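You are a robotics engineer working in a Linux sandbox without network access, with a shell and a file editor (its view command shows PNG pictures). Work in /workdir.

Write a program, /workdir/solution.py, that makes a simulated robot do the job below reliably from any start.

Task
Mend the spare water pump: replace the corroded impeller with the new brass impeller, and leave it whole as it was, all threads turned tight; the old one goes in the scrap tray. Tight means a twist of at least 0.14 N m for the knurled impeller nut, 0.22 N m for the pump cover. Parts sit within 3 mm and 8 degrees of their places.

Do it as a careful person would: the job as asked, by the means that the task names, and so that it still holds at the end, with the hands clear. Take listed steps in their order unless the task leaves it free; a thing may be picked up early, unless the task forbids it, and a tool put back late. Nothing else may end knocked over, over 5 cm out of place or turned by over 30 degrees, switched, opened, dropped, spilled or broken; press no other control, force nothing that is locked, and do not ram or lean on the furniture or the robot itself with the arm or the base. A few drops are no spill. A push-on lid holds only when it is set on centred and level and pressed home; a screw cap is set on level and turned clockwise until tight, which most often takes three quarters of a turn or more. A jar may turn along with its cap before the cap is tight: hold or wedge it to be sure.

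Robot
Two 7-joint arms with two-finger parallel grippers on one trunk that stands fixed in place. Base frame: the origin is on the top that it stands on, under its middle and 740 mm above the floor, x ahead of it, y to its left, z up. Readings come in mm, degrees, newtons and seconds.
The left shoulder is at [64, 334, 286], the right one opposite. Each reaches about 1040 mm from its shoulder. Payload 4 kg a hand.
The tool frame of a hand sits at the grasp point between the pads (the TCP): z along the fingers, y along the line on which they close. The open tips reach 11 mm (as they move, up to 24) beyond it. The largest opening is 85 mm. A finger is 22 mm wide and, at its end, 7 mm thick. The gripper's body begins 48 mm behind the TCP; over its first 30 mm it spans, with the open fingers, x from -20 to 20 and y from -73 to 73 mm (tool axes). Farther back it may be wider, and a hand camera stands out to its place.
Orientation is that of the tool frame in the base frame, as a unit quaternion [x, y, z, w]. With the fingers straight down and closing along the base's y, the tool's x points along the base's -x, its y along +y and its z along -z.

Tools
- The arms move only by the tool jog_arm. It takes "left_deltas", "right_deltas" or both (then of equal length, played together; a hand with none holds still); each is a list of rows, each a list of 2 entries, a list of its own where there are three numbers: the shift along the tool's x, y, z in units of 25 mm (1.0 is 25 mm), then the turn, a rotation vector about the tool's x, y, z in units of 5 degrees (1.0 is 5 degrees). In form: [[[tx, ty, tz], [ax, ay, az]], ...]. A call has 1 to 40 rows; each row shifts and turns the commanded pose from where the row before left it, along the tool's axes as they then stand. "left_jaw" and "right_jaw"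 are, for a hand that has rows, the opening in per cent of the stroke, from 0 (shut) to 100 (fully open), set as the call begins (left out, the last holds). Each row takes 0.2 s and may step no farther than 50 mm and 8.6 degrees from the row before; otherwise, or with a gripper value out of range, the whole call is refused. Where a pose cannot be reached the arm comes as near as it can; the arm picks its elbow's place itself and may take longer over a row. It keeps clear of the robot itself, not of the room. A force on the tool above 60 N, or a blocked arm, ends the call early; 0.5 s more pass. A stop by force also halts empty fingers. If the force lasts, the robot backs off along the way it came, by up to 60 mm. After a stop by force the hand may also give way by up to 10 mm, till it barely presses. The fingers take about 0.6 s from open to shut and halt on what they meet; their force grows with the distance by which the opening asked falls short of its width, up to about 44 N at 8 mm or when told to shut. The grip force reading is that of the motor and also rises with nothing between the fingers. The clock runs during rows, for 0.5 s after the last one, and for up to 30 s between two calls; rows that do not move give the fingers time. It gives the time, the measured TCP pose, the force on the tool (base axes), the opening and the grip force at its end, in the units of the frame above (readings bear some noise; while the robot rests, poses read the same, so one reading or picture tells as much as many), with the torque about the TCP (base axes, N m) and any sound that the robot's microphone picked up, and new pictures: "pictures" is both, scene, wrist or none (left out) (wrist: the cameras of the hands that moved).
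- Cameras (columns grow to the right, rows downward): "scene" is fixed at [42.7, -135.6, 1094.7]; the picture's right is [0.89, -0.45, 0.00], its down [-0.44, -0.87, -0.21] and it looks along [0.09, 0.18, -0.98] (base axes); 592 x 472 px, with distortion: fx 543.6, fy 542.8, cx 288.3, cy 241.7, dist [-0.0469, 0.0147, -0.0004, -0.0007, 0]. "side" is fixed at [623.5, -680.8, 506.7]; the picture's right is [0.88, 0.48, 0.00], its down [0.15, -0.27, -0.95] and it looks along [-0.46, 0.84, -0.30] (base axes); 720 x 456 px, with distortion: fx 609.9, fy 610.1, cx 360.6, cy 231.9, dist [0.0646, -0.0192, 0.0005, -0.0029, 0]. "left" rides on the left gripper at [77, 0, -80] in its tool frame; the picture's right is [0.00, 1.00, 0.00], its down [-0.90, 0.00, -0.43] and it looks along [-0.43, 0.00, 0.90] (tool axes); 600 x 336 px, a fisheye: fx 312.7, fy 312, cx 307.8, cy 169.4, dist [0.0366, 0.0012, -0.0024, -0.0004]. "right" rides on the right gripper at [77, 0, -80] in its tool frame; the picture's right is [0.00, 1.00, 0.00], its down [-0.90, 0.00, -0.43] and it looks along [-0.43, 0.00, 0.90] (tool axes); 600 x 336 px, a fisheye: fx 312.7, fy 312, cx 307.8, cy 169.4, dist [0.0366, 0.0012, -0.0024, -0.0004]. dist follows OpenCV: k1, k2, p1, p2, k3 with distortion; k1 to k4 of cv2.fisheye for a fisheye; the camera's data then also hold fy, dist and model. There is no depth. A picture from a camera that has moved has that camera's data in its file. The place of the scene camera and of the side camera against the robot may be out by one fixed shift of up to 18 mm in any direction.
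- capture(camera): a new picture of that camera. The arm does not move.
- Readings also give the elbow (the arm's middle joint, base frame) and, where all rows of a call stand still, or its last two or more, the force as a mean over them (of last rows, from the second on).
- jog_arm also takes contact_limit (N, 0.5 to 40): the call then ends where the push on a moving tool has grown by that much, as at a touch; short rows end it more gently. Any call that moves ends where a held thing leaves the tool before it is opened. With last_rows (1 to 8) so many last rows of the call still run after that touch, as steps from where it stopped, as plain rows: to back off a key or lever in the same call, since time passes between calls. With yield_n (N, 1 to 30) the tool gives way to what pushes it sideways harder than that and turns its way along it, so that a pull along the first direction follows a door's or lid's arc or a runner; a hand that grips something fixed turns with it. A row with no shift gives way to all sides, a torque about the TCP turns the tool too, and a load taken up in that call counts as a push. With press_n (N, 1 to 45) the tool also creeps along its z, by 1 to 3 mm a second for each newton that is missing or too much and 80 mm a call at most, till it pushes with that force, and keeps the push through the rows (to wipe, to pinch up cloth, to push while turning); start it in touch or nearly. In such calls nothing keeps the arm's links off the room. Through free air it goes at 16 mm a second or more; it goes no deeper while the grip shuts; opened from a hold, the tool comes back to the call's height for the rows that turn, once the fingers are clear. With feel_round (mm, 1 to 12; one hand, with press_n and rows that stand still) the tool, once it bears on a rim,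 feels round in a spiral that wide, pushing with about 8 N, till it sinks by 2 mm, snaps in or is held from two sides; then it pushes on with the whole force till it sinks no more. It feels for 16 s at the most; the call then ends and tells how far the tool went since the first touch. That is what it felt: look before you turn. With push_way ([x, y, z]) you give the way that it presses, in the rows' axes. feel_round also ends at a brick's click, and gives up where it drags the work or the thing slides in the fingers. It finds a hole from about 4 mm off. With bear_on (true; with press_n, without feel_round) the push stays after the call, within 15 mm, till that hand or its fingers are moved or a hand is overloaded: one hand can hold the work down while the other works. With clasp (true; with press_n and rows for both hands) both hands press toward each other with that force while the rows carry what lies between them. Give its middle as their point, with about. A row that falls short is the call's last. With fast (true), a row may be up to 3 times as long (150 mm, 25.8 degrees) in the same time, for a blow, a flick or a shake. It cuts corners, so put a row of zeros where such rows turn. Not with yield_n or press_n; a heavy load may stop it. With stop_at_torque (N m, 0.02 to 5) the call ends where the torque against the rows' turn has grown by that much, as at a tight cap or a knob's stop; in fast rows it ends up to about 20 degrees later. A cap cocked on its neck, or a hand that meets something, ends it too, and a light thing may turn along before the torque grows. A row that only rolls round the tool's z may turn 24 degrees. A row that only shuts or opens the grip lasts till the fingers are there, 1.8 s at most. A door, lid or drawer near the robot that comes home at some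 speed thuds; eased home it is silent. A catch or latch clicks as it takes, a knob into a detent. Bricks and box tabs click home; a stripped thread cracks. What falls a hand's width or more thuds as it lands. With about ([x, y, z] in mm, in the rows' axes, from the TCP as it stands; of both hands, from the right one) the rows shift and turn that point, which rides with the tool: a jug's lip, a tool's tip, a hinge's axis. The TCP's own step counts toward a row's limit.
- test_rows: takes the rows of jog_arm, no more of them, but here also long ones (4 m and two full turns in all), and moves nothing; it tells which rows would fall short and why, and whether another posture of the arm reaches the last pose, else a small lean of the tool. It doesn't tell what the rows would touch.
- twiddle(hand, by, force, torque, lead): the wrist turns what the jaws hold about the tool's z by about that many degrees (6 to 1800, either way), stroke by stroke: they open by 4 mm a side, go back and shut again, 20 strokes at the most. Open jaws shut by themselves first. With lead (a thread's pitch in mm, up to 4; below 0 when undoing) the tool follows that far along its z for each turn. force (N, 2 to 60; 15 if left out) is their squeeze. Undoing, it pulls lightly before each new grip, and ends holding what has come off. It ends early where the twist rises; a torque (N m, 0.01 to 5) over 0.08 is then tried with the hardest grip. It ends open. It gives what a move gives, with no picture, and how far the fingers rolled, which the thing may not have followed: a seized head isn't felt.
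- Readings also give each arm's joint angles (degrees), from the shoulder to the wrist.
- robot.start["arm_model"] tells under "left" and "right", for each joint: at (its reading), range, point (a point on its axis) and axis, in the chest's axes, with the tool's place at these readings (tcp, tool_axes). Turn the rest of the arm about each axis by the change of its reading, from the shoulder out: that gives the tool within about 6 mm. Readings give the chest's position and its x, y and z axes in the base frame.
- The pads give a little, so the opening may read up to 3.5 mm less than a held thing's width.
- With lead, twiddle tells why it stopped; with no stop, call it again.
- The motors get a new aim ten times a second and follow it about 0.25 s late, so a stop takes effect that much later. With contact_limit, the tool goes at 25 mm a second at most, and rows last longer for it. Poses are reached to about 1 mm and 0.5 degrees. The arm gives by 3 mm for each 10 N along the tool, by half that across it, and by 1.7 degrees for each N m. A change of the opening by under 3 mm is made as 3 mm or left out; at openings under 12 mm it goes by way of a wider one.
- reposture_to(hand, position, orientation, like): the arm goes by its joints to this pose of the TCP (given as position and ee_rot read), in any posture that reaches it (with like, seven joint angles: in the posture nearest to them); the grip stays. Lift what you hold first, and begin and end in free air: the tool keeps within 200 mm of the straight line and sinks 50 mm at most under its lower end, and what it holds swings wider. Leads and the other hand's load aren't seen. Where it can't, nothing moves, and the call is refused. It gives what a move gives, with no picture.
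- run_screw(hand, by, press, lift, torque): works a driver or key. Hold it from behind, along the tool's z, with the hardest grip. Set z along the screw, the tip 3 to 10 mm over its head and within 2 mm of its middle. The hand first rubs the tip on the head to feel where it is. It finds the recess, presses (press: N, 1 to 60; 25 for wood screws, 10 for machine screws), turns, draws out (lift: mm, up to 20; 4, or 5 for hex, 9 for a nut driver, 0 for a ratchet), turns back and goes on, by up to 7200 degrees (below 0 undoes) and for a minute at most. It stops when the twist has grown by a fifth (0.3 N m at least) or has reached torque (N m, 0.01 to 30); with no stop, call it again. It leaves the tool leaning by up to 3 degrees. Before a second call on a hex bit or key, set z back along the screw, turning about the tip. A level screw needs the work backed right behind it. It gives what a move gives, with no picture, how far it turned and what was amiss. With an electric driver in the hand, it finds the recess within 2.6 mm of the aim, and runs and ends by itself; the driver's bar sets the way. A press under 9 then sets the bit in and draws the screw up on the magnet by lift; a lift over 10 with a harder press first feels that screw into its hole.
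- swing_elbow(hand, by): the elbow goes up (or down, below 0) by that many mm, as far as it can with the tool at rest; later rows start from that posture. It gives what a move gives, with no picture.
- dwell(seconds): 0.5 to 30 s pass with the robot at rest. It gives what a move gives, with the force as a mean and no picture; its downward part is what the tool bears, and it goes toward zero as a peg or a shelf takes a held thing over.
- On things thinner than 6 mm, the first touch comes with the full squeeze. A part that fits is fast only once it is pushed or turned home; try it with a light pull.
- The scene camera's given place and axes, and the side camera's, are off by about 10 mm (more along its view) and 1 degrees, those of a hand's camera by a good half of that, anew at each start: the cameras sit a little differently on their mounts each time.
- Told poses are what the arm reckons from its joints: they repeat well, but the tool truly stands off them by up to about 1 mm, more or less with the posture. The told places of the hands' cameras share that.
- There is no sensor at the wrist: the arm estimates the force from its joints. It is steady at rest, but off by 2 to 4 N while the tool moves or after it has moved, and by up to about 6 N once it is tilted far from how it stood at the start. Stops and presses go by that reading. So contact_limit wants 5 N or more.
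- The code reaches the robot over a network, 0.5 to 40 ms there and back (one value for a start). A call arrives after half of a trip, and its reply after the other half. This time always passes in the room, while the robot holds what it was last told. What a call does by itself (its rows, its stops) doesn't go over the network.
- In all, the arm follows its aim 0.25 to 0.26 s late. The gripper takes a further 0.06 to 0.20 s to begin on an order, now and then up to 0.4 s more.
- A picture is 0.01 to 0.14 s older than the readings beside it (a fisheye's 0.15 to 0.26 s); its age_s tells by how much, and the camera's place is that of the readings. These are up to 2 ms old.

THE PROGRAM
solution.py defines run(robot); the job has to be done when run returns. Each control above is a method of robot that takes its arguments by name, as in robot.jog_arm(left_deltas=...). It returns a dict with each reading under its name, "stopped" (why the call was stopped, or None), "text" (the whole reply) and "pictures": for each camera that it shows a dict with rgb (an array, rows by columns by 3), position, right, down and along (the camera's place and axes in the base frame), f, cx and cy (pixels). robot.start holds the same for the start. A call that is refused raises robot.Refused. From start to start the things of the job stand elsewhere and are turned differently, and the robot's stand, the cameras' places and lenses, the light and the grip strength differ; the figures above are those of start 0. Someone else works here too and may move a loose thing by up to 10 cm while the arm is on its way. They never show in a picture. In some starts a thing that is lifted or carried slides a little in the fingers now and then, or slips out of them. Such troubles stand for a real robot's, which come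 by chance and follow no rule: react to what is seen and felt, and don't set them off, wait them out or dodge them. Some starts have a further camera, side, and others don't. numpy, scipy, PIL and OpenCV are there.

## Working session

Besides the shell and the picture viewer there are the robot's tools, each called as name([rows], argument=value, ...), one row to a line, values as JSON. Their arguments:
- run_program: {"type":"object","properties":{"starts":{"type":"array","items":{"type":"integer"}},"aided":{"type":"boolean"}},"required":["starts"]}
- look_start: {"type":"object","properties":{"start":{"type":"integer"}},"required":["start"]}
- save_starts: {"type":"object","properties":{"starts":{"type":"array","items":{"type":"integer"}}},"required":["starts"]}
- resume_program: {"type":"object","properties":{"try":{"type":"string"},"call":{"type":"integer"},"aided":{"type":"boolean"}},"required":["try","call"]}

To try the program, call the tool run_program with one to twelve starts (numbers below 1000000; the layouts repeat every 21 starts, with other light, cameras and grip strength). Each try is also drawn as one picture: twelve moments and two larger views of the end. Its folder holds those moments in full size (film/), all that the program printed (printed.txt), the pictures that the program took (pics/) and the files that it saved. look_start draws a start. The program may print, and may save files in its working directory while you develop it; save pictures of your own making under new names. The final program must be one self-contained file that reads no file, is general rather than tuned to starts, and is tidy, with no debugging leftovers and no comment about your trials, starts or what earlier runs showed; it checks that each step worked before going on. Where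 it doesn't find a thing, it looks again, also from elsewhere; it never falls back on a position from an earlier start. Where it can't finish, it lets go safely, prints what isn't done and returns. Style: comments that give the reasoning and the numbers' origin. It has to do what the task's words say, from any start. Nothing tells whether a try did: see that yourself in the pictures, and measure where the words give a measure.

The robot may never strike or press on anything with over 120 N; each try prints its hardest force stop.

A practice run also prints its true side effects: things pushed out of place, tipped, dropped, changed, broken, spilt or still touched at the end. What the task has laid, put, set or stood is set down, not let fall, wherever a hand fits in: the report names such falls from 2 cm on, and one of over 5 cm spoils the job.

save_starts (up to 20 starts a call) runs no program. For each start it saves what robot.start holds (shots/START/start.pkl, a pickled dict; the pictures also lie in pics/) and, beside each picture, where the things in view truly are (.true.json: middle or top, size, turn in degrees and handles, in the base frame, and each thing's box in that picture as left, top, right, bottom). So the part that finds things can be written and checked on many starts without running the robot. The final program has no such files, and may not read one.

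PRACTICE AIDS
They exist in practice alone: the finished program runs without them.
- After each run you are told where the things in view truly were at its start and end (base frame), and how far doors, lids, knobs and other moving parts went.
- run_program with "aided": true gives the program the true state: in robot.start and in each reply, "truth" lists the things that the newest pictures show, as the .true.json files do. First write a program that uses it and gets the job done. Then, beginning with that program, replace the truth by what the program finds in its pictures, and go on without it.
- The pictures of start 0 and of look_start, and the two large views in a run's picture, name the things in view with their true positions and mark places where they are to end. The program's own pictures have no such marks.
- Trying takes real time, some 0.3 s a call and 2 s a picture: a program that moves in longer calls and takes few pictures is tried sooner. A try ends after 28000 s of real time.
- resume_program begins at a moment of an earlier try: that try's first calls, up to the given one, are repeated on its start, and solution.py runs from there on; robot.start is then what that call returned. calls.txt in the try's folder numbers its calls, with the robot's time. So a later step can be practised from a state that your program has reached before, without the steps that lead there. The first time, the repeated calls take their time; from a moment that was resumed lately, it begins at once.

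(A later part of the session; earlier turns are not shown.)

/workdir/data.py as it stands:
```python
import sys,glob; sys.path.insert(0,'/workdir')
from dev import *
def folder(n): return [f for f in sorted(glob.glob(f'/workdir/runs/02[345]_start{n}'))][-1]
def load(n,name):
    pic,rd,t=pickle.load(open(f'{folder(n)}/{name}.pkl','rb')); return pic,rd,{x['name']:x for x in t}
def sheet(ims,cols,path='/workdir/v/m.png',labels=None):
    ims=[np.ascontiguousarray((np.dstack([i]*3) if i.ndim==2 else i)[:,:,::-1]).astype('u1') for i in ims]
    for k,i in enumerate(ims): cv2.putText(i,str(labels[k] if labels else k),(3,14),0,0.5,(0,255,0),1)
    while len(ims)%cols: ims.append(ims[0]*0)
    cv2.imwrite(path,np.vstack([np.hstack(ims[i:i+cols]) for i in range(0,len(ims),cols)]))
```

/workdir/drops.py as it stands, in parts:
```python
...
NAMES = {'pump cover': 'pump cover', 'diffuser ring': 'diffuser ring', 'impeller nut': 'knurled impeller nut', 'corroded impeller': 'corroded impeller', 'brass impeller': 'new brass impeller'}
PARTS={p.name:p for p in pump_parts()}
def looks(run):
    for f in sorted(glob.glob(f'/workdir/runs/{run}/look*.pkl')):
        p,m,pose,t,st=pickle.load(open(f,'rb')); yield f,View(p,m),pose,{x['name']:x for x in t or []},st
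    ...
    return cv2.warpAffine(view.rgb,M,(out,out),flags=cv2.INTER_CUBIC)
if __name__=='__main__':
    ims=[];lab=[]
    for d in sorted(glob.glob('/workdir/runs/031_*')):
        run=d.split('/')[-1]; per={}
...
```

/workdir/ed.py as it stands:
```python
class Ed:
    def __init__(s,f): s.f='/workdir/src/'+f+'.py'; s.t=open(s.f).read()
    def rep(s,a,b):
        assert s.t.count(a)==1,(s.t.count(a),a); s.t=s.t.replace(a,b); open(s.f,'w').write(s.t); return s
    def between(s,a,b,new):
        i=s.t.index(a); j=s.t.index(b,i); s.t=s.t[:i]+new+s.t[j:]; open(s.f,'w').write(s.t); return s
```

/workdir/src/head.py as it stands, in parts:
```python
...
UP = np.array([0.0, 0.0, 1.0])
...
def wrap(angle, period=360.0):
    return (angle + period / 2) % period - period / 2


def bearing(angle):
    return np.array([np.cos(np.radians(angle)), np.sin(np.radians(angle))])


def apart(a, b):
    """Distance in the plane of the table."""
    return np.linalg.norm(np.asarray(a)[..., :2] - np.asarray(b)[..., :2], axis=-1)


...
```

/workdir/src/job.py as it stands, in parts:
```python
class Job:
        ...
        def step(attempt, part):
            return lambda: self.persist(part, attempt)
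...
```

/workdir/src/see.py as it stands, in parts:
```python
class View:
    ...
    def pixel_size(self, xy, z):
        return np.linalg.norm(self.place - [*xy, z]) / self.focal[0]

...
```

View /workdir/v/m.png

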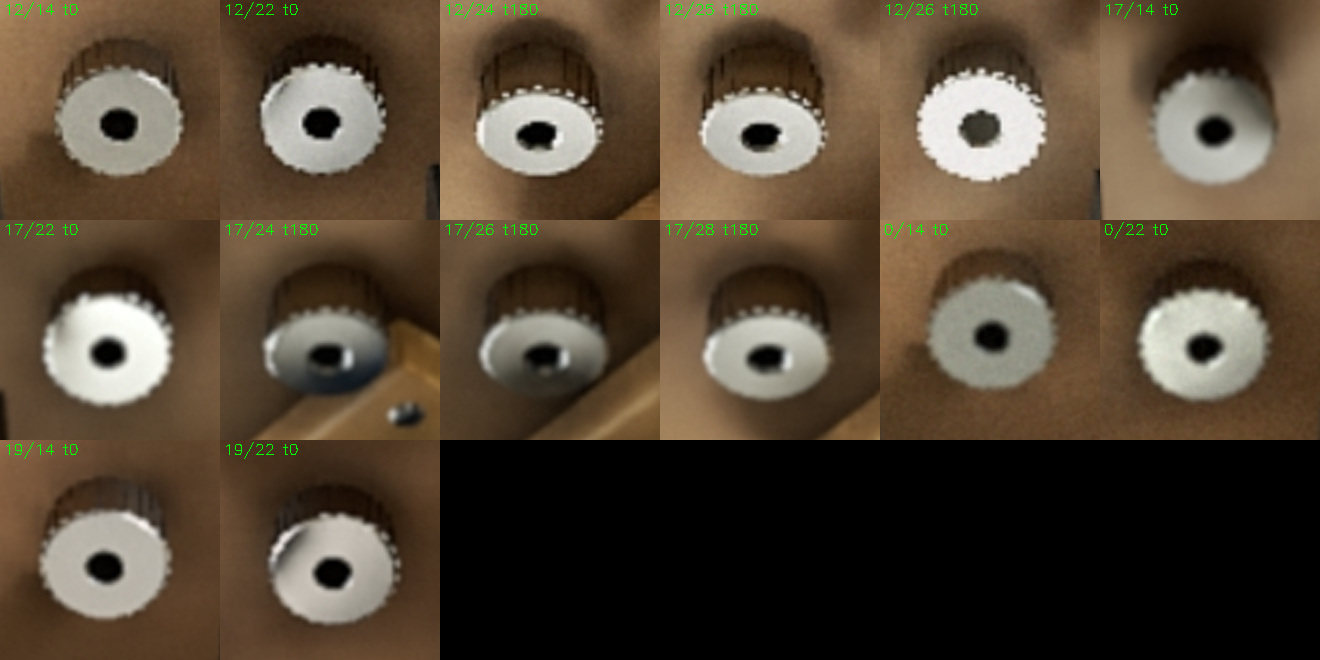

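```bash
cd /workdir
cp -r src src_032
python3 - <<'EOF'
from ed import Ed
h=Ed('head')
h.between('@dataclass(eq=False)','def wrap(','''@dataclass(eq=False)
class Part:
    """A part of the pump: how it is made, and how it is believed to lie. Heights are over its foot."""
    name: str
    body: tuple           # a disc and a hub on it: radius and height of the one, radius and top of the other
    edges: list           # round edges seen from above, as (radius, height); the first lies in the top face
    under: list           # the same from below
    patch: tuple          # a ring of even colour: height, inner and outer radius
    colour: Callable      # tests the logs of that ring's red, green and blue (white is 5.6)
    grip: float           # height of the TCP when it is held by its hub
    width: float          # across the flats of the hub
    seat: float           # height of its foot over the table when it is home in the pump
    turns: float = 0.0    # thread: turns from its start to tight
    pitch: float = 0.0
    tight: float = 0.0    # N m, from the task
    square: float = 0.0   # side of the square hole, if it has one
    in_pump: bool = True
    loose: bool = False   # off its thread
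    place: np.ndarray = None  # of its middle, outside the pump
    ground: float = 0.0   # height of what it lies on there
    axis: np.ndarray = field(default_factory=UP.copy)  # from its foot to its top
    yaw: float = 0.0      # a yaw of the hand at which the pads meet flats; so does every 45 from it
    seat_yaw: float = 0.0

    @property
    def radius(self):
        return self.body[0]

    @property
    def top(self):
        return self.body[3]

    @property
    def upright(self):
        return self.axis[2] > 0.9

    @property
    def carry(self):
        """The TCP height for crossing the open pump: the highest that can be under a part is the
        diffuser, at 170, and 16 are left for a part that has slid in the fingers."""
        return 186 + self.grip

    def height(self, axis):
        """How high its middle is over the ground when its axis points that way."""
        disc, rim, hub, top = self.body
        return max(radius * np.hypot(*axis[:2]) + (top / 2 - height) * axis[2]
                   for radius, height in ((disc, 0), (disc, rim), (hub, top)))

    def postures(self):
        """The ways its axis can point at rest: up, down, or as it lies on the edges of disc and hub."""
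        disc, rim, hub, top = self.body
        droop = np.arctan2(disc - hub, top - rim)
        return [UP, -UP] + [np.r_[np.cos(droop) * bearing(heading), -np.sin(droop)] for heading in range(0, 360, 15)]


def pump_parts():
    """The sizes are those of this make of pump, measured with the jaws, by touch and in pictures.
    Each grip leaves the fingertips 2 or 3 over whatever lies under the gripped step."""
    impeller = dict(body=(26, 6, 12, 24), edges=[(5.7, 24), (26, 2)], under=[(26, 0), (5.7, 0)], patch=(5, 15, 24),
                    grip=35.5, width=22.3, seat=128, square=11)
    return (
        Part("pump cover", (47.5, 20, 20, 58), [(8.5, 58), (20, 57), (47.5, 20)], [(47.5, 0), (22, 17)], (20, 30, 44),
             lambda r, g, b: b > r + 0.05,  # blue, however pale under glare
             grip=49, width=54.7, seat=140, turns=2, pitch=2.2, tight=0.22),
        Part("diffuser ring", (35, 6, 21, 30), [(15, 30), (21, 30), (35, 2)], [(35, 0), (15, 0)], (5, 24, 33),
             lambda r, g, b: abs(r - b) < 0.4 and g < 4.8,  # black
             grip=36, width=41.9, seat=140),
        Part("impeller nut", (11, 0, 11, 14), [(11, 14), (3, 14)], [(11, 0), (3, 0)], (14, 5, 9),
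             lambda r, g, b: abs(r - b) < 0.4 and g > 3.8,  # steel
             grip=26.5, width=20.5, seat=152, turns=6.5, pitch=1.0, tight=0.14),
        Part("corroded impeller", **impeller,
             colour=lambda r, g, b: g > max(r + 0.05, b) and g < 5.3),  # verdigris
        Part("brass impeller", **impeller, in_pump=False,
             colour=lambda r, g, b: r > g - 0.05 and (r > b + 0.6 or r > 5.1)))  # yellow, or white under glare


''').rep('from dataclasses import dataclass','from dataclasses import dataclass, field')
EOF
cat > t6.py <<'EOF'
import sys; sys.path.insert(0,'/workdir')
from drops import *
import time
def outline(part, axis, eye):
    """Points along the edges that show from `eye`, and their directions, for a part with its middle at the origin."""
    disc, rim, hub, top = part.body
    sight = eye / np.linalg.norm(eye)
    across = np.cross(axis, sight + 1e-6); across /= np.linalg.norm(across)
    ahead = np.cross(across, axis)
    turn = np.linspace(0, 2 * np.pi, 32, endpoint=False)[:, None]
    out, along = np.cos(turn) * across + np.sin(turn) * ahead, np.cos(turn) * ahead - np.sin(turn) * across
    facing = sight @ axis
    points, ways = [], []
    for radius, height in (part.edges if facing > 0 else part.under):
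        points.append(radius * out + (height - top / 2) * axis); ways.append(along * radius * 2*np.pi/32)
    if abs(axis[2]) < 0.9:
        # far edges, and flanks
        for radius, low, high in ((disc, 0, rim), (hub, rim, top)):
            steps = np.linspace(low, high, 6)[1:-1, None]
            for side in (-1, 1):
                points.append(side * radius * across + (steps - top / 2) * axis); ways.append(np.tile(axis * (high-low) / 4, (4, 1)))
            points.append((radius * out + ((low if facing > 0 else high) - top / 2) * axis)[:17]); ways.append(along[:17] * radius * 2*np.pi/32)
        points, ways = np.concatenate(points), np.concatenate(ways)
        # hidden by the disc or the hub?
        ray = points[:, None] + np.arange(3, 2 * disc, 2)[:, None] * sight
        h = ray @ axis + top / 2; r = np.linalg.norm(np.cross(ray, axis), axis=-1)
        hidden = ((h > 0.3) & (r < np.where(h < rim, disc, hub * (h < top - 0.3)) - 0.5)).any(axis=1)
        hidden[:32*len(part.under)] &= facing > 0
        return points[~hidden], ways[~hidden]
    return np.concatenate(points), np.concatenate(ways)

def fits(view, part, places, ground, axes):
    middle = places.mean(axis=0)
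    cell = view.pixel_size(middle, ground)
    count = int(1.5*(apart(places, middle).max() + 2 * part.radius) / cell)
    edges = view.edges(middle, ground, count, cell).astype('c8')
    eye, res = view.place, []
    for axis in axes:
        z = ground + part.height(axis)
        points, ways = outline(part, axis, eye - [*middle, z])
        drop = eye[2] - z - points[:, 2]
        off = ((places - eye[:2]) @ [1, 1j])[:, None].astype('c8') + (points[:, :2] @ [1, 1j]).astype('c8')
        way = (ways[:, :2] @ [1, 1j]).astype('c8') + off * (ways[:, 2] / drop).astype('f4')
        at = (off * ((eye[2] - ground) / drop).astype('f4') + np.complex64((eye[:2] - middle) @ [1, 1j])) / cell + (count + 0.5) * (1 + 1j)
        e = edges[np.clip(at.imag.astype(int), 0, 2 * count), np.clip(at.real.astype(int), 0, 2 * count)]
        size = np.abs(way) + 1e-6
        res.append((-(e * np.conj(way) ** 2).real / size).sum(1) / size.sum(1))
    return np.array(res)
def grid(xy, reach, step):
    s=np.arange(-reach,reach+.1,step); return xy+np.dstack(np.meshgrid(s,s)).reshape(-1,2)
if __name__=='__main__':
  for d in sorted(glob.glob('/workdir/runs/031_*')):
    run=d.split('/')[-1]; per={}
    for f,view,pose,t,st in looks(run):
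        if st and st[0].startswith('drop:') and len(st)==1:
            n=st[0][5:]; x=t.get(NAMES[n])
            if x and 0<x['centre'][2]<100: per.setdefault(n,[]).append((view,x,pose[0][2]))
    for n,l in per.items():
        part=PARTS[n]; x=l[0][1]; c=np.array(x['centre'][:2]); axes=part.postures(); s=f"{run[9:]:>2} {n[:9]:9} t{x['tilt']:<3}"
        for far in (1,0):
            vs=[v for v,_,z in l if (z>300)==far]
            if not vs: continue
            pl=grid(c+.3,20,2.5 if far else 1); t0=time.time()
            F=np.mean([fits(v,part,pl,0,axes) for v in vs],axis=0); m=F.max(1); k=m.argmax()
            s+=f" | n{len(vs)} up {m[0]:.2f} inv {m[1]:.2f} side {m[2:].max():.2f} err {apart(pl[F[k].argmax()],c):.1f} {'OK ' if min(k,2)=={0:0,13:0,180:1}.get(x['tilt'],2) or ('nut' in n and k<2 and x['tilt']!=90) else 'BAD'} h{(k-2)*15 if k>1 else ''}"
        print(s)
EOF
python3 t6.py
```

```text
 0 pump cove t0   | n2 up 0.77 inv 0.43 side 0.53 err 2.2 OK  h | n2 up 0.76 inv 0.33 side 0.41 err 1.5 OK  h
 0 diffuser  t0   | n2 up 0.80 inv 0.66 side 0.42 err 0.4 OK  h | n2 up 0.73 inv 0.47 side 0.38 err 0.8 OK  h
 0 impeller  t90  | n2 up 0.52 inv 0.52 side 0.63 err 23.5 OK  h120
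 0 corroded  t0   | n2 up 0.74 inv 0.52 side 0.42 err 0.4 OK  h | n2 up 0.76 inv 0.33 side 0.47 err 0.8 OK  h
 1 pump cove t0   | n2 up 0.81 inv 0.46 side 0.49 err 2.2 OK  h | n2 up 0.78 inv 0.34 side 0.41 err 1.7 OK  h
 1 diffuser  t121 | n2 up 0.26 inv 0.26 side 0.43 err 14.7 OK  h60
10 pump cove t125 | n2 up 0.44 inv 0.28 side 0.72 err 5.7 OK  h255 | n2 up 0.39 inv 0.30 side 0.57 err 1.0 OK  h255
10 diffuser  t0   | n2 up 0.85 inv 0.59 side 0.62 err 2.8 OK  h | n2 up 0.78 inv 0.52 side 0.39 err 0.8 OK  h
10 impeller  t90  | n2 up 0.37 inv 0.37 side 0.47 err 0.4 OK  h345 | n2 up 0.38 inv 0.38 side 0.53 err 2.7 OK  h180
10 corroded  t129 | n2 up 0.50 inv 0.42 side 0.56 err 12.4 OK  h210 | n2 up 0.46 inv 0.36 side 0.50 err 11.3 OK  h180
11 pump cove t0   | n2 up 0.82 inv 0.47 side 0.52 err 2.2 OK  h | n2 up 0.78 inv 0.37 side 0.40 err 1.7 OK  h
11 diffuser  t0   | n2 up 0.82 inv 0.66 side 0.46 err 2.2 OK  h | n2 up 0.79 inv 0.53 side 0.38 err 2.1 OK  h
11 impeller  t0   | n2 up 0.94 inv 0.94 side 0.55 err 2.2 OK  h | n2 up 0.94 inv 0.94 side 0.48 err 1.7 OK  h
12 pump cove t0   | n2 up 0.69 inv 0.40 side 0.44 err 2.2 OK  h | n2 up 0.63 inv 0.30 side 0.40 err 0.8 OK  h
12 diffuser  t0   | n2 up 0.85 inv 0.58 side 0.50 err 2.8 OK  h | n2 up 0.81 inv 0.53 side 0.38 err 2.3 OK  h
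12 impeller  t0   | n2 up 0.92 inv 0.92 side 0.57 err 3.6 OK  h | n2 up 0.93 inv 0.93 side 0.47 err 1.3 OK  h
12 corroded  t0   | n2 up 0.88 inv 0.61 side 0.59 err 0.4 OK  h | n2 up 0.90 inv 0.40 side 0.40 err 1.3 OK  h
14 pump cove t0   | n2 up 0.79 inv 0.33 side 0.44 err 0.4 OK  h
14 diffuser  t13  | n2 up 0.67 inv 0.65 side 0.43 err 2.8 OK  h | n2 up 0.59 inv 0.48 side 0.41 err 3.4 OK  h
16 pump cove t126 | n2 up 0.49 inv 0.48 side 0.81 err 0.4 OK  h105 | n2 up 0.39 inv 0.38 side 0.78 err 0.4 OK  h105
16 diffuser  t180 | n2 up 0.44 inv 0.83 side 0.56 err 0.4 OK  h | n2 up 0.40 inv 0.88 side 0.52 err 1.5 OK  h
17 pump cove t0   | n2 up 0.80 inv 0.45 side 0.52 err 0.4 OK  h | n2 up 0.77 inv 0.34 side 0.41 err 1.3 OK  h
17 diffuser  t0   | n2 up 0.87 inv 0.67 side 0.58 err 0.4 OK  h
 2 pump cove t0   | n2 up 0.75 inv 0.37 side 0.52 err 0.4 OK  h | n2 up 0.71 inv 0.30 side 0.41 err 1.3 OK  h
 2 diffuser  t0   | n2 up 0.86 inv 0.53 side 0.52 err 0.4 OK  h | n2 up 0.87 inv 0.53 side 0.46 err 1.3 OK  h
 3 pump cove t180 | n2 up 0.64 inv 0.86 side 0.75 err 2.2 OK  h | n2 up 0.65 inv 0.92 side 0.76 err 0.4 OK  h
 3 diffuser  t0   | n2 up 0.83 inv 0.63 side 0.53 err 2.2 OK  h | n2 up 0.86 inv 0.53 side 0.42 err 0.8 OK  h
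 4 pump cove t0   | n2 up 0.76 inv 0.39 side 0.51 err 2.8 OK  h | n2 up 0.72 inv 0.31 side 0.44 err 3.3 OK  h
 4 diffuser  t0   | n2 up 0.88 inv 0.55 side 0.57 err 2.8 OK  h | n2 up 0.89 inv 0.54 side 0.44 err 1.3 OK  h
 5 pump cove t0   | n2 up 0.79 inv 0.42 side 0.56 err 2.2 OK  h | n2 up 0.71 inv 0.39 side 0.42 err 1.7 OK  h
 5 diffuser  t0   | n2 up 0.79 inv 0.49 side 0.41 err 2.2 OK  h | n2 up 0.76 inv 0.42 side 0.34 err 2.7 OK  h
```

```bash
cd /workdir && cat src/head.py && cat src/see.py
```

```text
"""Mends the spare water pump: the corroded impeller comes out and the brass one goes in.

The pump comes apart from the top: screw cover, diffuser ring, knurled nut, impeller. The left arm
does all the work and lays the parts on bare table; the right arm is folded out of its way. Parts
are found by their round edges in the left hand's camera, which is first calibrated on the cover.

Lengths are in mm and angles in degrees, in the base frame, whose z = 0 is the table top. A pose of
the hand is (place of the TCP, yaw, lean): yaw is the bearing of its camera side, counted on past
a full turn, and lean tips its body toward that side.
"""
from dataclasses import dataclass, field
from itertools import groupby
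from typing import Callable

import cv2
import numpy as np
from scipy import ndimage
from scipy.optimize import least_squares
from scipy.spatial.transform import Rotation

TIPS = 24         # the nearly shut fingertips reach this far beyond the TCP
HIGH = 240        # TCP height at which the fingers clear the closed pump (198) by 18
LOW = 125         # the same for what lies on the table: the cover (58) and a part hanging under the TCP (49)
SURVEY = 330      # from here the camera takes in some 400 to each side, at about 1.3 mm a pixel
TRIES = 6
STILL = [[0, 0, 0], [0, 0, 0]]
UP = np.array([0.0, 0.0, 1.0])


class Trouble(Exception):
    """The step cannot be done."""


class Slip(Trouble):
    """The part has left the fingers."""


@dataclass(eq=False)
class Part:
    """A part of the pump: how it is made, and how it is believed to lie. Heights are over its foot."""
    name: str
    body: tuple           # a disc and a hub on it: radius and height of the one, radius and top of the other
    edges: list           # round edges seen from above, as (radius, height); the first lies in the top face
    under: list           # the same from below
    patch: tuple          # a ring of even colour: height, inner and outer radius
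    colour: Callable      # tests the logs of that ring's red, green and blue (white is 5.6)
    grip: float           # height of the TCP when it is held by its hub
    width: float          # across the flats of the hub
    seat: float           # height of its foot over the table when it is home in the pump
    turns: float = 0.0    # thread: turns from its start to tight
    pitch: float = 0.0
    tight: float = 0.0    # N m, from the task
    square: float = 0.0   # side of the square hole, if it has one
    in_pump: bool = True
    loose: bool = False   # off its thread
    place: np.ndarray = None  # of its middle, outside the pump
    ground: float = 0.0   # height of what it lies on there
    axis: np.ndarray = field(default_factory=UP.copy)  # from its foot to its top
    yaw: float = 0.0      # a yaw of the hand at which the pads meet flats; so does every 45 from it
    seat_yaw: float = 0.0

    @property
    def radius(self):
        return self.body[0]

    @property
    def top(self):
        return self.body[3]

    @property
    def upright(self):
        return self.axis[2] > 0.9

    @property
    def carry(self):
        """The TCP height for crossing the open pump: the highest that can be under a part is the
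        diffuser, at 170, and 16 are left for a part that has slid in the fingers."""
        return 186 + self.grip

    def height(self, axis):
        """How high its middle is over the ground when its axis points that way."""
        disc, rim, hub, top = self.body
        return max(radius * np.hypot(*axis[:2]) + (top / 2 - height) * axis[2]
                   for radius, height in ((disc, 0), (disc, rim), (hub, top)))

    def postures(self):
        """The ways its axis can point at rest: up, down, or as it lies on the edges of disc and hub."""
        disc, rim, hub, top = self.body
        droop = np.arctan2(disc - hub, top - rim)
        return [UP, -UP] + [np.r_[np.cos(droop) * bearing(heading), -np.sin(droop)] for heading in range(0, 360, 15)]


def pump_parts():
    """The sizes are those of this make of pump, measured with the jaws, by touch and in pictures.
    Each grip leaves the fingertips 2 or 3 over whatever lies under the gripped step."""
    impeller = dict(body=(26, 6, 12, 24), edges=[(5.7, 24), (26, 2)], under=[(26, 0), (5.7, 0)], patch=(5, 15, 24),
                    grip=35.5, width=22.3, seat=128, square=11)
    return (
        Part("pump cover", (47.5, 20, 20, 58), [(8.5, 58), (20, 57), (47.5, 20)], [(47.5, 0), (22, 17)], (20, 30, 44),
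             lambda r, g, b: b > r + 0.05,  # blue, however pale under glare
             grip=49, width=54.7, seat=140, turns=2, pitch=2.2, tight=0.22),
        Part("diffuser ring", (35, 6, 21, 30), [(15, 30), (21, 30), (35, 2)], [(35, 0), (15, 0)], (5, 24, 33),
             lambda r, g, b: abs(r - b) < 0.4 and g < 4.8,  # black
             grip=36, width=41.9, seat=140),
        Part("impeller nut", (11, 0, 11, 14), [(11, 14), (3, 14)], [(11, 0), (3, 0)], (14, 5, 9),
             lambda r, g, b: abs(r - b) < 0.4 and g > 3.8,  # steel
             grip=26.5, width=20.5, seat=152, turns=6.5, pitch=1.0, tight=0.14),
        Part("corroded impeller", **impeller,
             colour=lambda r, g, b: g > max(r + 0.05, b) and g < 5.3),  # verdigris
        Part("brass impeller", **impeller, in_pump=False,
             colour=lambda r, g, b: r > g - 0.05 and (r > b + 0.6 or r > 5.1)))  # yellow, or white under glare


def wrap(angle, period=360.0):
    return (angle + period / 2) % period - period / 2


def bearing(angle):
    return np.array([np.cos(np.radians(angle)), np.sin(np.radians(angle))])


def apart(a, b):
    """Distance in the plane of the table."""
    return np.linalg.norm(np.asarray(a)[..., :2] - np.asarray(b)[..., :2], axis=-1)


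# ---------------------------------------------------------------------------------------- seeing

class View:
    """One picture, with the geometry of the camera that took it."""

    def __init__(self, picture, mount=np.zeros(6), shift=np.zeros(2)):
        """`mount` is how the camera truly sits: a shift and a turn, in its own axes. `shift` is in the base frame."""
        self.picture, self.rgb = picture, picture["rgb"]
        axes = np.column_stack([picture["right"], picture["down"], picture["along"]])
        self.place = picture["position"] + axes @ mount[:3] + np.r_[shift, 0]
        self.axes = axes @ Rotation.from_rotvec(np.radians(mount[3:])).as_matrix()
        self.focal = np.array([picture["f"], picture.get("fy", picture["f"])])
        self.middle = np.array([picture["cx"], picture["cy"]])
        self.dist = np.array(picture.get("dist", [0] * 5), float)
        self.fisheye = picture.get("model") == "fisheye"

    def pixels(self, points):
        """Where points of the base frame show in the picture; far outside it if behind the lens."""
        x, y, z = np.moveaxis((points - self.place) @ self.axes, -1, 0)
        k, side = self.dist, np.hypot(x, y) + 1e-9
        angle = np.arctan2(side, z)
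        if self.fisheye:
            scale = angle * np.polyval([*k[3::-1], 1], angle ** 2) / side
            u, v = x * scale, y * scale
        else:
            x, y = x / np.maximum(z, 1), y / np.maximum(z, 1)
            r2 = x * x + y * y
            scale = np.polyval([k[4], k[1], k[0], 1], r2)
            u = x * scale + 2 * k[2] * x * y + k[3] * (r2 + 2 * x * x)
            v = y * scale + 2 * k[3] * x * y + k[2] * (r2 + 2 * y * y)
        ahead = angle < (1.3 if self.fisheye else 0.8)  # the lens formulas fold back beyond this
        return np.where(ahead[..., None], np.stack([u, v], -1) * self.focal + self.middle, -99)

    def pixel_size(self, xy, z):
        return np.linalg.norm(self.place - [*xy, z]) / self.focal[0]

    def plan(self, xy, z, count, cell):
        """The level plane at height z, seen from above: rows along y, columns along x,
        `count` cells to each side of xy. Gives the log of the colours, and what is in view."""
        steps = np.arange(-count, count + 1) * cell
        x, y = np.meshgrid(xy[0] + steps, xy[1] + steps)
        uv = self.pixels(np.stack([x, y, np.full_like(x, z)], -1)).astype("f4")
        rgb = cv2.remap(self.rgb, uv[..., 0], uv[..., 1], cv2.INTER_LINEAR, borderMode=cv2.BORDER_REPLICATE)
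        seen = ((uv >= 0) & (uv <= np.array(self.rgb.shape[1::-1]) - 1)).all(-1)
        return np.log(rgb.astype("f4") + 12), seen  # the 12 keeps the grain of black parts small

    def edges(self, xy, z, count, cell):
        """Edges in that plane as complex numbers: twice the edge's direction as the phase, and a
        size that is near 1 for any clear edge, so glare and dim light count alike."""
        colour, seen = self.plan(xy, z, count, cell)
        colour = cv2.GaussianBlur(colour, (0, 0), 0.8)
        slope = (cv2.Sobel(colour, -1, 1, 0) + 1j * cv2.Sobel(colour, -1, 0, 1)) / 8
        faint = 0.03  # a change of 3 % from cell to cell is still wood grain or noise
        size = (np.abs(slope) ** 2).sum(-1) + 3 * faint ** 2
        return (slope ** 2).sum(-1) / size * ndimage.binary_erosion(seen, iterations=2)

    def colour(self, xy, z, inner, outer):
        """The median log colour of a ring round xy."""
        turn = np.linspace(0, 2 * np.pi, 36, endpoint=False)
        ring = np.outer(np.linspace(inner, outer, 5), np.exp(1j * turn)).ravel()
        uv = self.pixels(np.column_stack([xy[0] + ring.real, xy[1] + ring.imag, np.full(ring.size, z)]))
        u, v = np.clip(np.round(uv), 0, np.array(self.rgb.shape[1::-1]) - 1).astype(int).T
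        return np.log(np.median(self.rgb[v, u], axis=0) + 12)


def circle(radius):
    """An outline: its points and their normals, as complex numbers."""
    normals = np.exp(2j * np.pi * np.arange(96) / 96)
    return radius * normals, normals


def oblong(length, width, yaw):
    along = np.linspace(-0.42, 0.42, 24)  # short of the corners, which are rounded
    points = np.concatenate([length / 2 + 1j * width * along, length * along + 0.5j * width])
    normals = np.repeat([1, 1j], along.size)
    turn = np.exp(1j * np.radians(yaw))
    return np.append(points, -points) * turn, np.append(normals, normals) * turn


def agreement(edges, outline, cell):
    """For each cell, how well the edges follow the outline laid round it, from -1 to 1."""
    points, normals = outline
    half = int(np.abs(points).max() / cell) + 2
    stencil = np.zeros((2 * half + 1, 2 * half + 1), complex)
    column, row = half + points.real / cell, half + points.imag / cell
    for r in (np.floor(row), np.floor(row) + 1):
        for c in (np.floor(column), np.floor(column) + 1):
            share = (1 - np.abs(row - r)) * (1 - np.abs(column - c)) / points.size
            np.add.at(stencil, (r.astype(int), c.astype(int)), share * normals ** 2)
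    return sum(cv2.filter2D(pick(edges).astype("f4"), -1, pick(stencil).astype("f4"), borderType=cv2.BORDER_CONSTANT)
               for pick in (np.real, np.imag))


def peaks(fit, xy, count, cell, reach, most):
    """The best hilltops of a map within `reach` of its middle, as (fit, place), between cells."""
    steps = np.arange(-count, count + 1) * cell
    tops = (fit == ndimage.maximum_filter(fit, 7)) & (np.hypot(*np.meshgrid(steps, steps)) <= reach) & (fit > 0)
    found = []
    for row, column in sorted(np.argwhere(tops), key=lambda at: -fit[tuple(at)])[:most]:
        fine = [(c - a) / (2 * (2 * b - a - c) + 1e-9)
                for a, b, c in (fit[row, column - 1:column + 2], fit[row - 1:row + 2, column])]
        found.append((float(fit[row, column]), xy + steps[[column, row]] + cell * np.array(fine)))
    return found


def match(view, circles, xy, foot, reach, most=6):
    """Places near xy where a round part shows. `circles` are its edges: (radius, height over its foot)."""
    cell = view.pixel_size(xy, foot + max(height for _, height in circles))
    count = int((reach + max(radius for radius, _ in circles)) / cell) + 4
    fit = np.mean([agreement(view.edges(xy, foot + height, count, cell), circle(radius), cell)
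                   for radius, height in circles], axis=0)
    return peaks(fit, np.asarray(xy, float), count, cell, reach, most)


def sightings(view, part, xy, foot, reach):
    """Places near xy that have the part's edges and colour, as (fit, place), the best first.
    A part in clear view fits by 0.6 to 0.9; glare or fingers in the way bring that down to 0.4."""
    height, inner, outer = part.patch
    return [(fit, place) for fit, place in match(view, part.edges, xy, foot, reach)
            if fit > 0.35 and part.colour(*view.colour(place, foot + height, inner, outer))]


def match_tray(view, xy, reach, most=3):
    """The same for the scrap tray, by its rim: 118 by 98, 22 high, turned any way."""
    cell = max(view.pixel_size(xy, 22), 1.5)
    count = int((reach + 80) / cell) + 4
    edges = view.edges(xy, 22, count, cell)
    fit = np.max([agreement(edges, oblong(118, 98, yaw), cell) for yaw in range(0, 180, 4)], axis=0)
    return peaks(fit, np.asarray(xy, float), count, cell, reach, most)


def square_yaw(view, xy, z, side):
    """How a square of this side round xy is turned (it repeats every 90 degrees), and how clearly."""
    cell = view.pixel_size(xy, z) / 1.5
    count = int(side / cell) + 4
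    edges = view.edges(xy, z, count, cell)
    steps = np.arange(-count, count + 1) * cell
    near = np.hypot(*np.meshgrid(steps, steps)) < 0.72 * side
    total = (edges[near] ** 2 * np.abs(edges[near])).sum()
    return np.degrees(np.angle(total)) / 4, np.abs(total) / (np.abs(edges[near]) ** 3).sum()


def calibrate(pictures, cover, xy):
    """Finds how the hand's camera sits, from pictures of the dot on the cover taken at several heights
    and yaws: an error of the camera turns with the hand and the dot does not. Gives the dot's place,
    the camera's mount, and in how many pictures the two agree."""
    height = cover.seat + cover.top
    guess = np.r_[xy, np.zeros(6)]

    def misses(x):
        """How far each picture puts the dot from x[:2], in mm."""
        views = [(View(picture, x[2:]), dot) for picture, dot in dots]
        return np.array([(view.pixels(np.r_[x[:2], height]) - dot) * view.pixel_size(x[:2], height) for view, dot in views])

    def misfit(x):
        # Weights: the arm's poses are good to about 0.5; the mount is told to about 5, and 0.5 degrees.
        return np.r_[misses(x).ravel() / 0.5, x[2:5] / 5, x[5:] / 0.5]

    for edges, reach in ((cover.edges, 25), (cover.edges[:1], 5)):  # the whole cover, then its dot alone
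        views = [View(picture, guess[2:]) for picture in pictures]
        dots = [(view.picture, view.pixels(np.r_[place, height])) for view in views
                for _, place in match(view, edges, guess[:2], cover.seat, reach, 1)]
        for loss in ("soft_l1", "cauchy"):  # a glint taken for the dot loses its weight
            guess = least_squares(misfit, guess, loss=loss, f_scale=3).x
    return guess[:2], guess[2:], int(np.sum(np.linalg.norm(misses(guess).reshape(-1, 2), axis=1) < 2))


class Table:
    """A map of where the table round the pump has been seen bare."""
    COUNT, CELL = 160, 2.5

    def __init__(self, middle):
        steps = np.arange(-self.COUNT, self.COUNT + 1) * self.CELL
        self.middle, self.places = middle, middle + np.dstack(np.meshgrid(steps, steps))
        self.bare = np.zeros(self.places.shape[:2], bool)

    def add(self, view):
        """Bare is what has the hue of most of the wood near the pump, and no edges."""
        colour, seen = view.plan(self.middle, 0, self.COUNT, self.CELL)
        r, g, b = cv2.split(cv2.GaussianBlur(colour, (0, 0), 1.2))
        red, green, light = r - b, g - (r + b) / 2, (r + g + b) / 3
        wood = seen & (red > 0.28) & (apart(self.places, self.middle) < 260)
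        if wood.sum() > 300:
            even = np.hypot(cv2.Sobel(light, -1, 1, 0), cv2.Sobel(light, -1, 0, 1)) / 8 < 0.07
            steep = apart(self.places, view.place) < 1.2 * view.place[2]  # a flat glance sees under things
            alike = (np.abs(red - np.median(red[wood])) < 0.17) & (np.abs(green - np.median(green[wood])) < 0.05)
            self.bare |= seen & even & steep & alike

    def cell(self, xy):
        return tuple(np.clip(np.round((xy - self.middle) / self.CELL) + self.COUNT, 0, 2 * self.COUNT).astype(int)[::-1])

    def under(self, things, margin):
        return np.any([apart(self.places, xy) < radius + margin for xy, radius, _ in things], axis=0)

    def room(self, ground):
        """For each cell, how far that ground reaches all round it."""
        return ndimage.distance_transform_edt(np.pad(ground, 1))[1:-1, 1:-1] * self.CELL

    def spots(self, things, radius):
        """Places to lay a part: those with room for the fingers as well first, and near the pump."""
        room = self.room(ndimage.binary_opening(self.bare, iterations=3) & ~self.under(things, 0))[::4, ::4]
        places = self.places[::4, ::4]
        merit = np.minimum(room, radius + 35) - 0.1 * apart(places, self.middle)
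        merit[room < max(radius + 12, 38)] = -np.inf  # 38: the open fingers round the smallest parts
        while np.isfinite(merit.max()):
            best = places[np.unravel_index(merit.argmax(), merit.shape)]
            yield best
            merit[apart(places, best) < 35] = -np.inf

    def known(self, things):
        """A test for places that are well inside bare table or known things, so that nothing tall stands there."""
        room = self.room(ndimage.binary_opening(self.bare, iterations=3) | self.under(things, 30))

        return lambda xy: room[self.cell(xy)] > 30


# ---------------------------------------------------------------------------------------- moving
```

```bash
cd /workdir && cat src/arm.py
```

```text
def tool_axes(yaw, lean=0.0):
    c, s = bearing(yaw)
    down = np.array([[c, s, 0], [s, -c, 0], [0, 0, -1]])
    return down @ Rotation.from_rotvec([0, -np.radians(lean), 0]).as_matrix()


def tool_pose(model, chest, joints):
    """Place and axes of a tool at these joint angles."""
    turn, shift = np.eye(3), np.zeros(3)
    for at, point, axis, joint in zip(model["at"], model["point"], model["axis"], joints):
        one = Rotation.from_rotvec(np.radians(joint - at) * np.array(axis) / np.linalg.norm(axis)).as_matrix()
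        shift = shift + turn @ (point - one @ point)
        turn = turn @ one
    return chest + turn @ model["tcp"] + shift, turn @ np.transpose(model["tool_axes"])


def clearance(pose, jaw, things):
    """The least gap between the hand, as balls, and things, as upright cylinders (place, radius, top)."""
    fingers = [(0, side * (jaw / 2 + out), z, radius) for side in (-1, 1)
               for out, z, radius in ((3, 14, 11), (9, -10, 14), (18, -35, 17), (25, -62, 21))]
    body = [(0, 0, -62, 21), (0, 0, -105, 42), (0, 0, -150, 45), (0, 0, -200, 60), (77, 0, -85, 30)]
    balls = np.array(fingers + body)
    middles = pose[0] + balls[:, :3] @ tool_axes(*pose[1:]).T
    return min((np.hypot(np.maximum(apart(middles, xy) - radius, 0), np.maximum(middles[:, 2] - top, 0))
                - balls[:, 3]).min() for xy, radius, top in things)


class Arm:
    """The left arm. Rows add to the commanded pose, not the measured one, so that is kept here as `aim`."""

    def __init__(self, robot):
        self.robot, self.read = robot, robot.start
        self.load = None
        self.lean = 0.0
        self.take_measured()

    @property
    def place(self):
        return np.array(self.read["left_position"], float)

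    @property
    def axes(self):
        return Rotation.from_quat(self.read["left_ee_rot"]).as_matrix()

    @property
    def pose(self):
        return self.aim.copy(), self.yaw, self.lean

    def straight_yaw(self, xy):
        """The yaw over xy at which the wrist is in the middle of its range."""
        x, y = np.asarray(xy[:2]) - self.robot.start["arm_model"]["left"]["point"][0][:2]
        return np.degrees(np.arctan2(y, x))

    def take_measured(self):
        """In free air, and after most stops, the arm is commanded to where it is."""
        self.aim, self.aim_axes = self.place, self.axes
        rough = self.straight_yaw(self.aim) - self.read["left_joint angles"][6]  # tells which full turn it is in
        self.yaw = rough + wrap(np.degrees(np.arctan2(self.aim_axes[0, 1], -self.aim_axes[1, 1])) - rough)

    def settle(self):
        """Lets the arm come to rest in free air. Friction leaves it within 0.6 of the commanded place;
        what is beyond that has crept into the reckoning here, and is taken out."""
        self.send([STILL])
        off = self.place - self.aim
        self.aim = self.aim + off - np.clip(off, -0.6, 0.6)

    def rows(self, way, step=48, turn=8):
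        """Rows for straight legs through these poses. A row may be 50 and 8.6 degrees long, a mere roll 24."""
        place, axes, yaw, lean, rows = self.aim, self.aim_axes, self.yaw, self.lean, []
        for goal, to_yaw, to_lean in way:
            shift = np.asarray(goal, float) - place
            askew = Rotation.from_matrix(tool_axes(yaw, lean).T @ axes).as_rotvec()
            angle = np.hypot(to_yaw - yaw, to_lean - lean) + np.degrees(np.linalg.norm(askew))
            roll = np.allclose([*shift, *askew, lean, to_lean], 0)
            count = int(np.ceil(max(np.linalg.norm(shift) / step, angle / max(turn, 23 * roll)) - 1e-6))
            for part in np.arange(1, count + 1) / count:
                then = tool_axes(yaw + (to_yaw - yaw) * part, lean + (to_lean - lean) * part)
                then = then @ Rotation.from_rotvec(askew * (1 - part)).as_matrix()
                rows.append([np.round(axes.T @ shift / count / 25, 6).tolist(),
                             np.round(np.degrees(Rotation.from_matrix(axes.T @ then).as_rotvec()) / 5, 6).tolist()])
                axes = then
            place, yaw, lean = place + shift, to_yaw, to_lean
        return rows or [STILL]

    def reaches(self, *way):
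        try:
            return "every row is in reach" in self.robot.test_rows(left_deltas=self.rows(way, 1000, 60))["text"]
        except self.robot.Refused:  # longer than can be tested
            return False

    def send(self, rows, **options):
        """Runs rows, and tells why they were stopped, if they were. Raises Slip if the load is gone."""
        for first in range(0, len(rows), 40):
            self.read = self.robot.jog_arm(left_deltas=rows[first:first + 40], **options)
            stop = self.read["stopped"] or ""
            if self.load and ("left the tool" in stop or not self.holds(self.load)):
                raise Slip(f"the {self.load.name} slipped from the fingers")
            if stop:
                break
        return stop

    def run(self, way, step=48, **options):
        rows = self.rows(way, step)
        place, self.yaw, self.lean = way[-1]
        self.aim, self.aim_axes = np.array(place, float), tool_axes(self.yaw, self.lean)
        return self.send(rows, **options)

    def check(self, stop):
        """A pose out of reach is not told as a stop, so the measured pose is compared too."""
        turned = np.degrees(Rotation.from_matrix(self.axes.T @ self.aim_axes).magnitude())
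        if stop or np.linalg.norm(self.place - self.aim) > 6 or turned > 5:
            self.take_measured()
            raise Trouble(f"the arm did not get where it was sent ({stop or 'out of reach'})")

    def travel(self, way):
        self.check(self.run(way))

    def move(self, place, yaw=None, lean=None):
        self.travel([(place, self.yaw if yaw is None else yaw, self.lean if lean is None else lean)])

    def roll(self, yaw):
        self.move(self.aim, yaw)

    def slide(self, z, step=4, force=7):
        """Goes gently up or down to that height. True if something holds it back. The force reading
        wanders by some 4 N, so a touch counts only if a second push gets no farther."""
        while True:
            before = self.place[2]
            stop = self.run([(np.r_[self.aim[:2], z], self.yaw, self.lean)], step, contact_limit=force)
            if "row's line" not in stop:
                self.check(stop)
                return False
            self.aim[2] = self.place[2]
            if abs(self.place[2] - before) < 1.5:
                return True

    def press(self, rows, **options):
        """Rows with a steady push. They leave the commanded pose some mm off, until `come_free`."""
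        self.send(rows, **options)
        self.take_measured()

    def come_free(self, z):
        """Rises out of touch, where the commanded pose can be read off the measured one again."""
        self.send(self.rows([(np.r_[self.aim[:2], z], self.yaw, self.lean)], 15) + [STILL] * 2)
        self.take_measured()

    def holds(self, part):
        # The corners of the flats stand out by up to 2, and the pads give by about as much.
        return self.read["left_finger_force"] > 8 and abs(self.read["left_width"] - part.width) < 3.5

    def grip(self, part):
        self.send([STILL], left_jaw=0)
        if not self.holds(part):
            raise Slip(f"the fingers missed the {part.name}")
        self.load = part

    def open(self, width):
        self.load = None
        self.send([STILL], left_jaw=min(width / 0.85, 100))

    def pose_right(self, joints):
        joints = [*joints, self.read["right_joint angles"][6]]
        place, axes = tool_pose(self.robot.start["arm_model"]["right"], np.array(self.read["chest position"]), joints)
        self.read = self.robot.reposture_to(hand="right", position=place.tolist(), like=joints,
                                            orientation=Rotation.from_matrix(axes).as_quat().tolist())
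        if self.read["stopped"]:
            raise Trouble(f"the right arm was stopped ({self.read['stopped']})")


# --------------------------------------------------------------------------------------- the job
```

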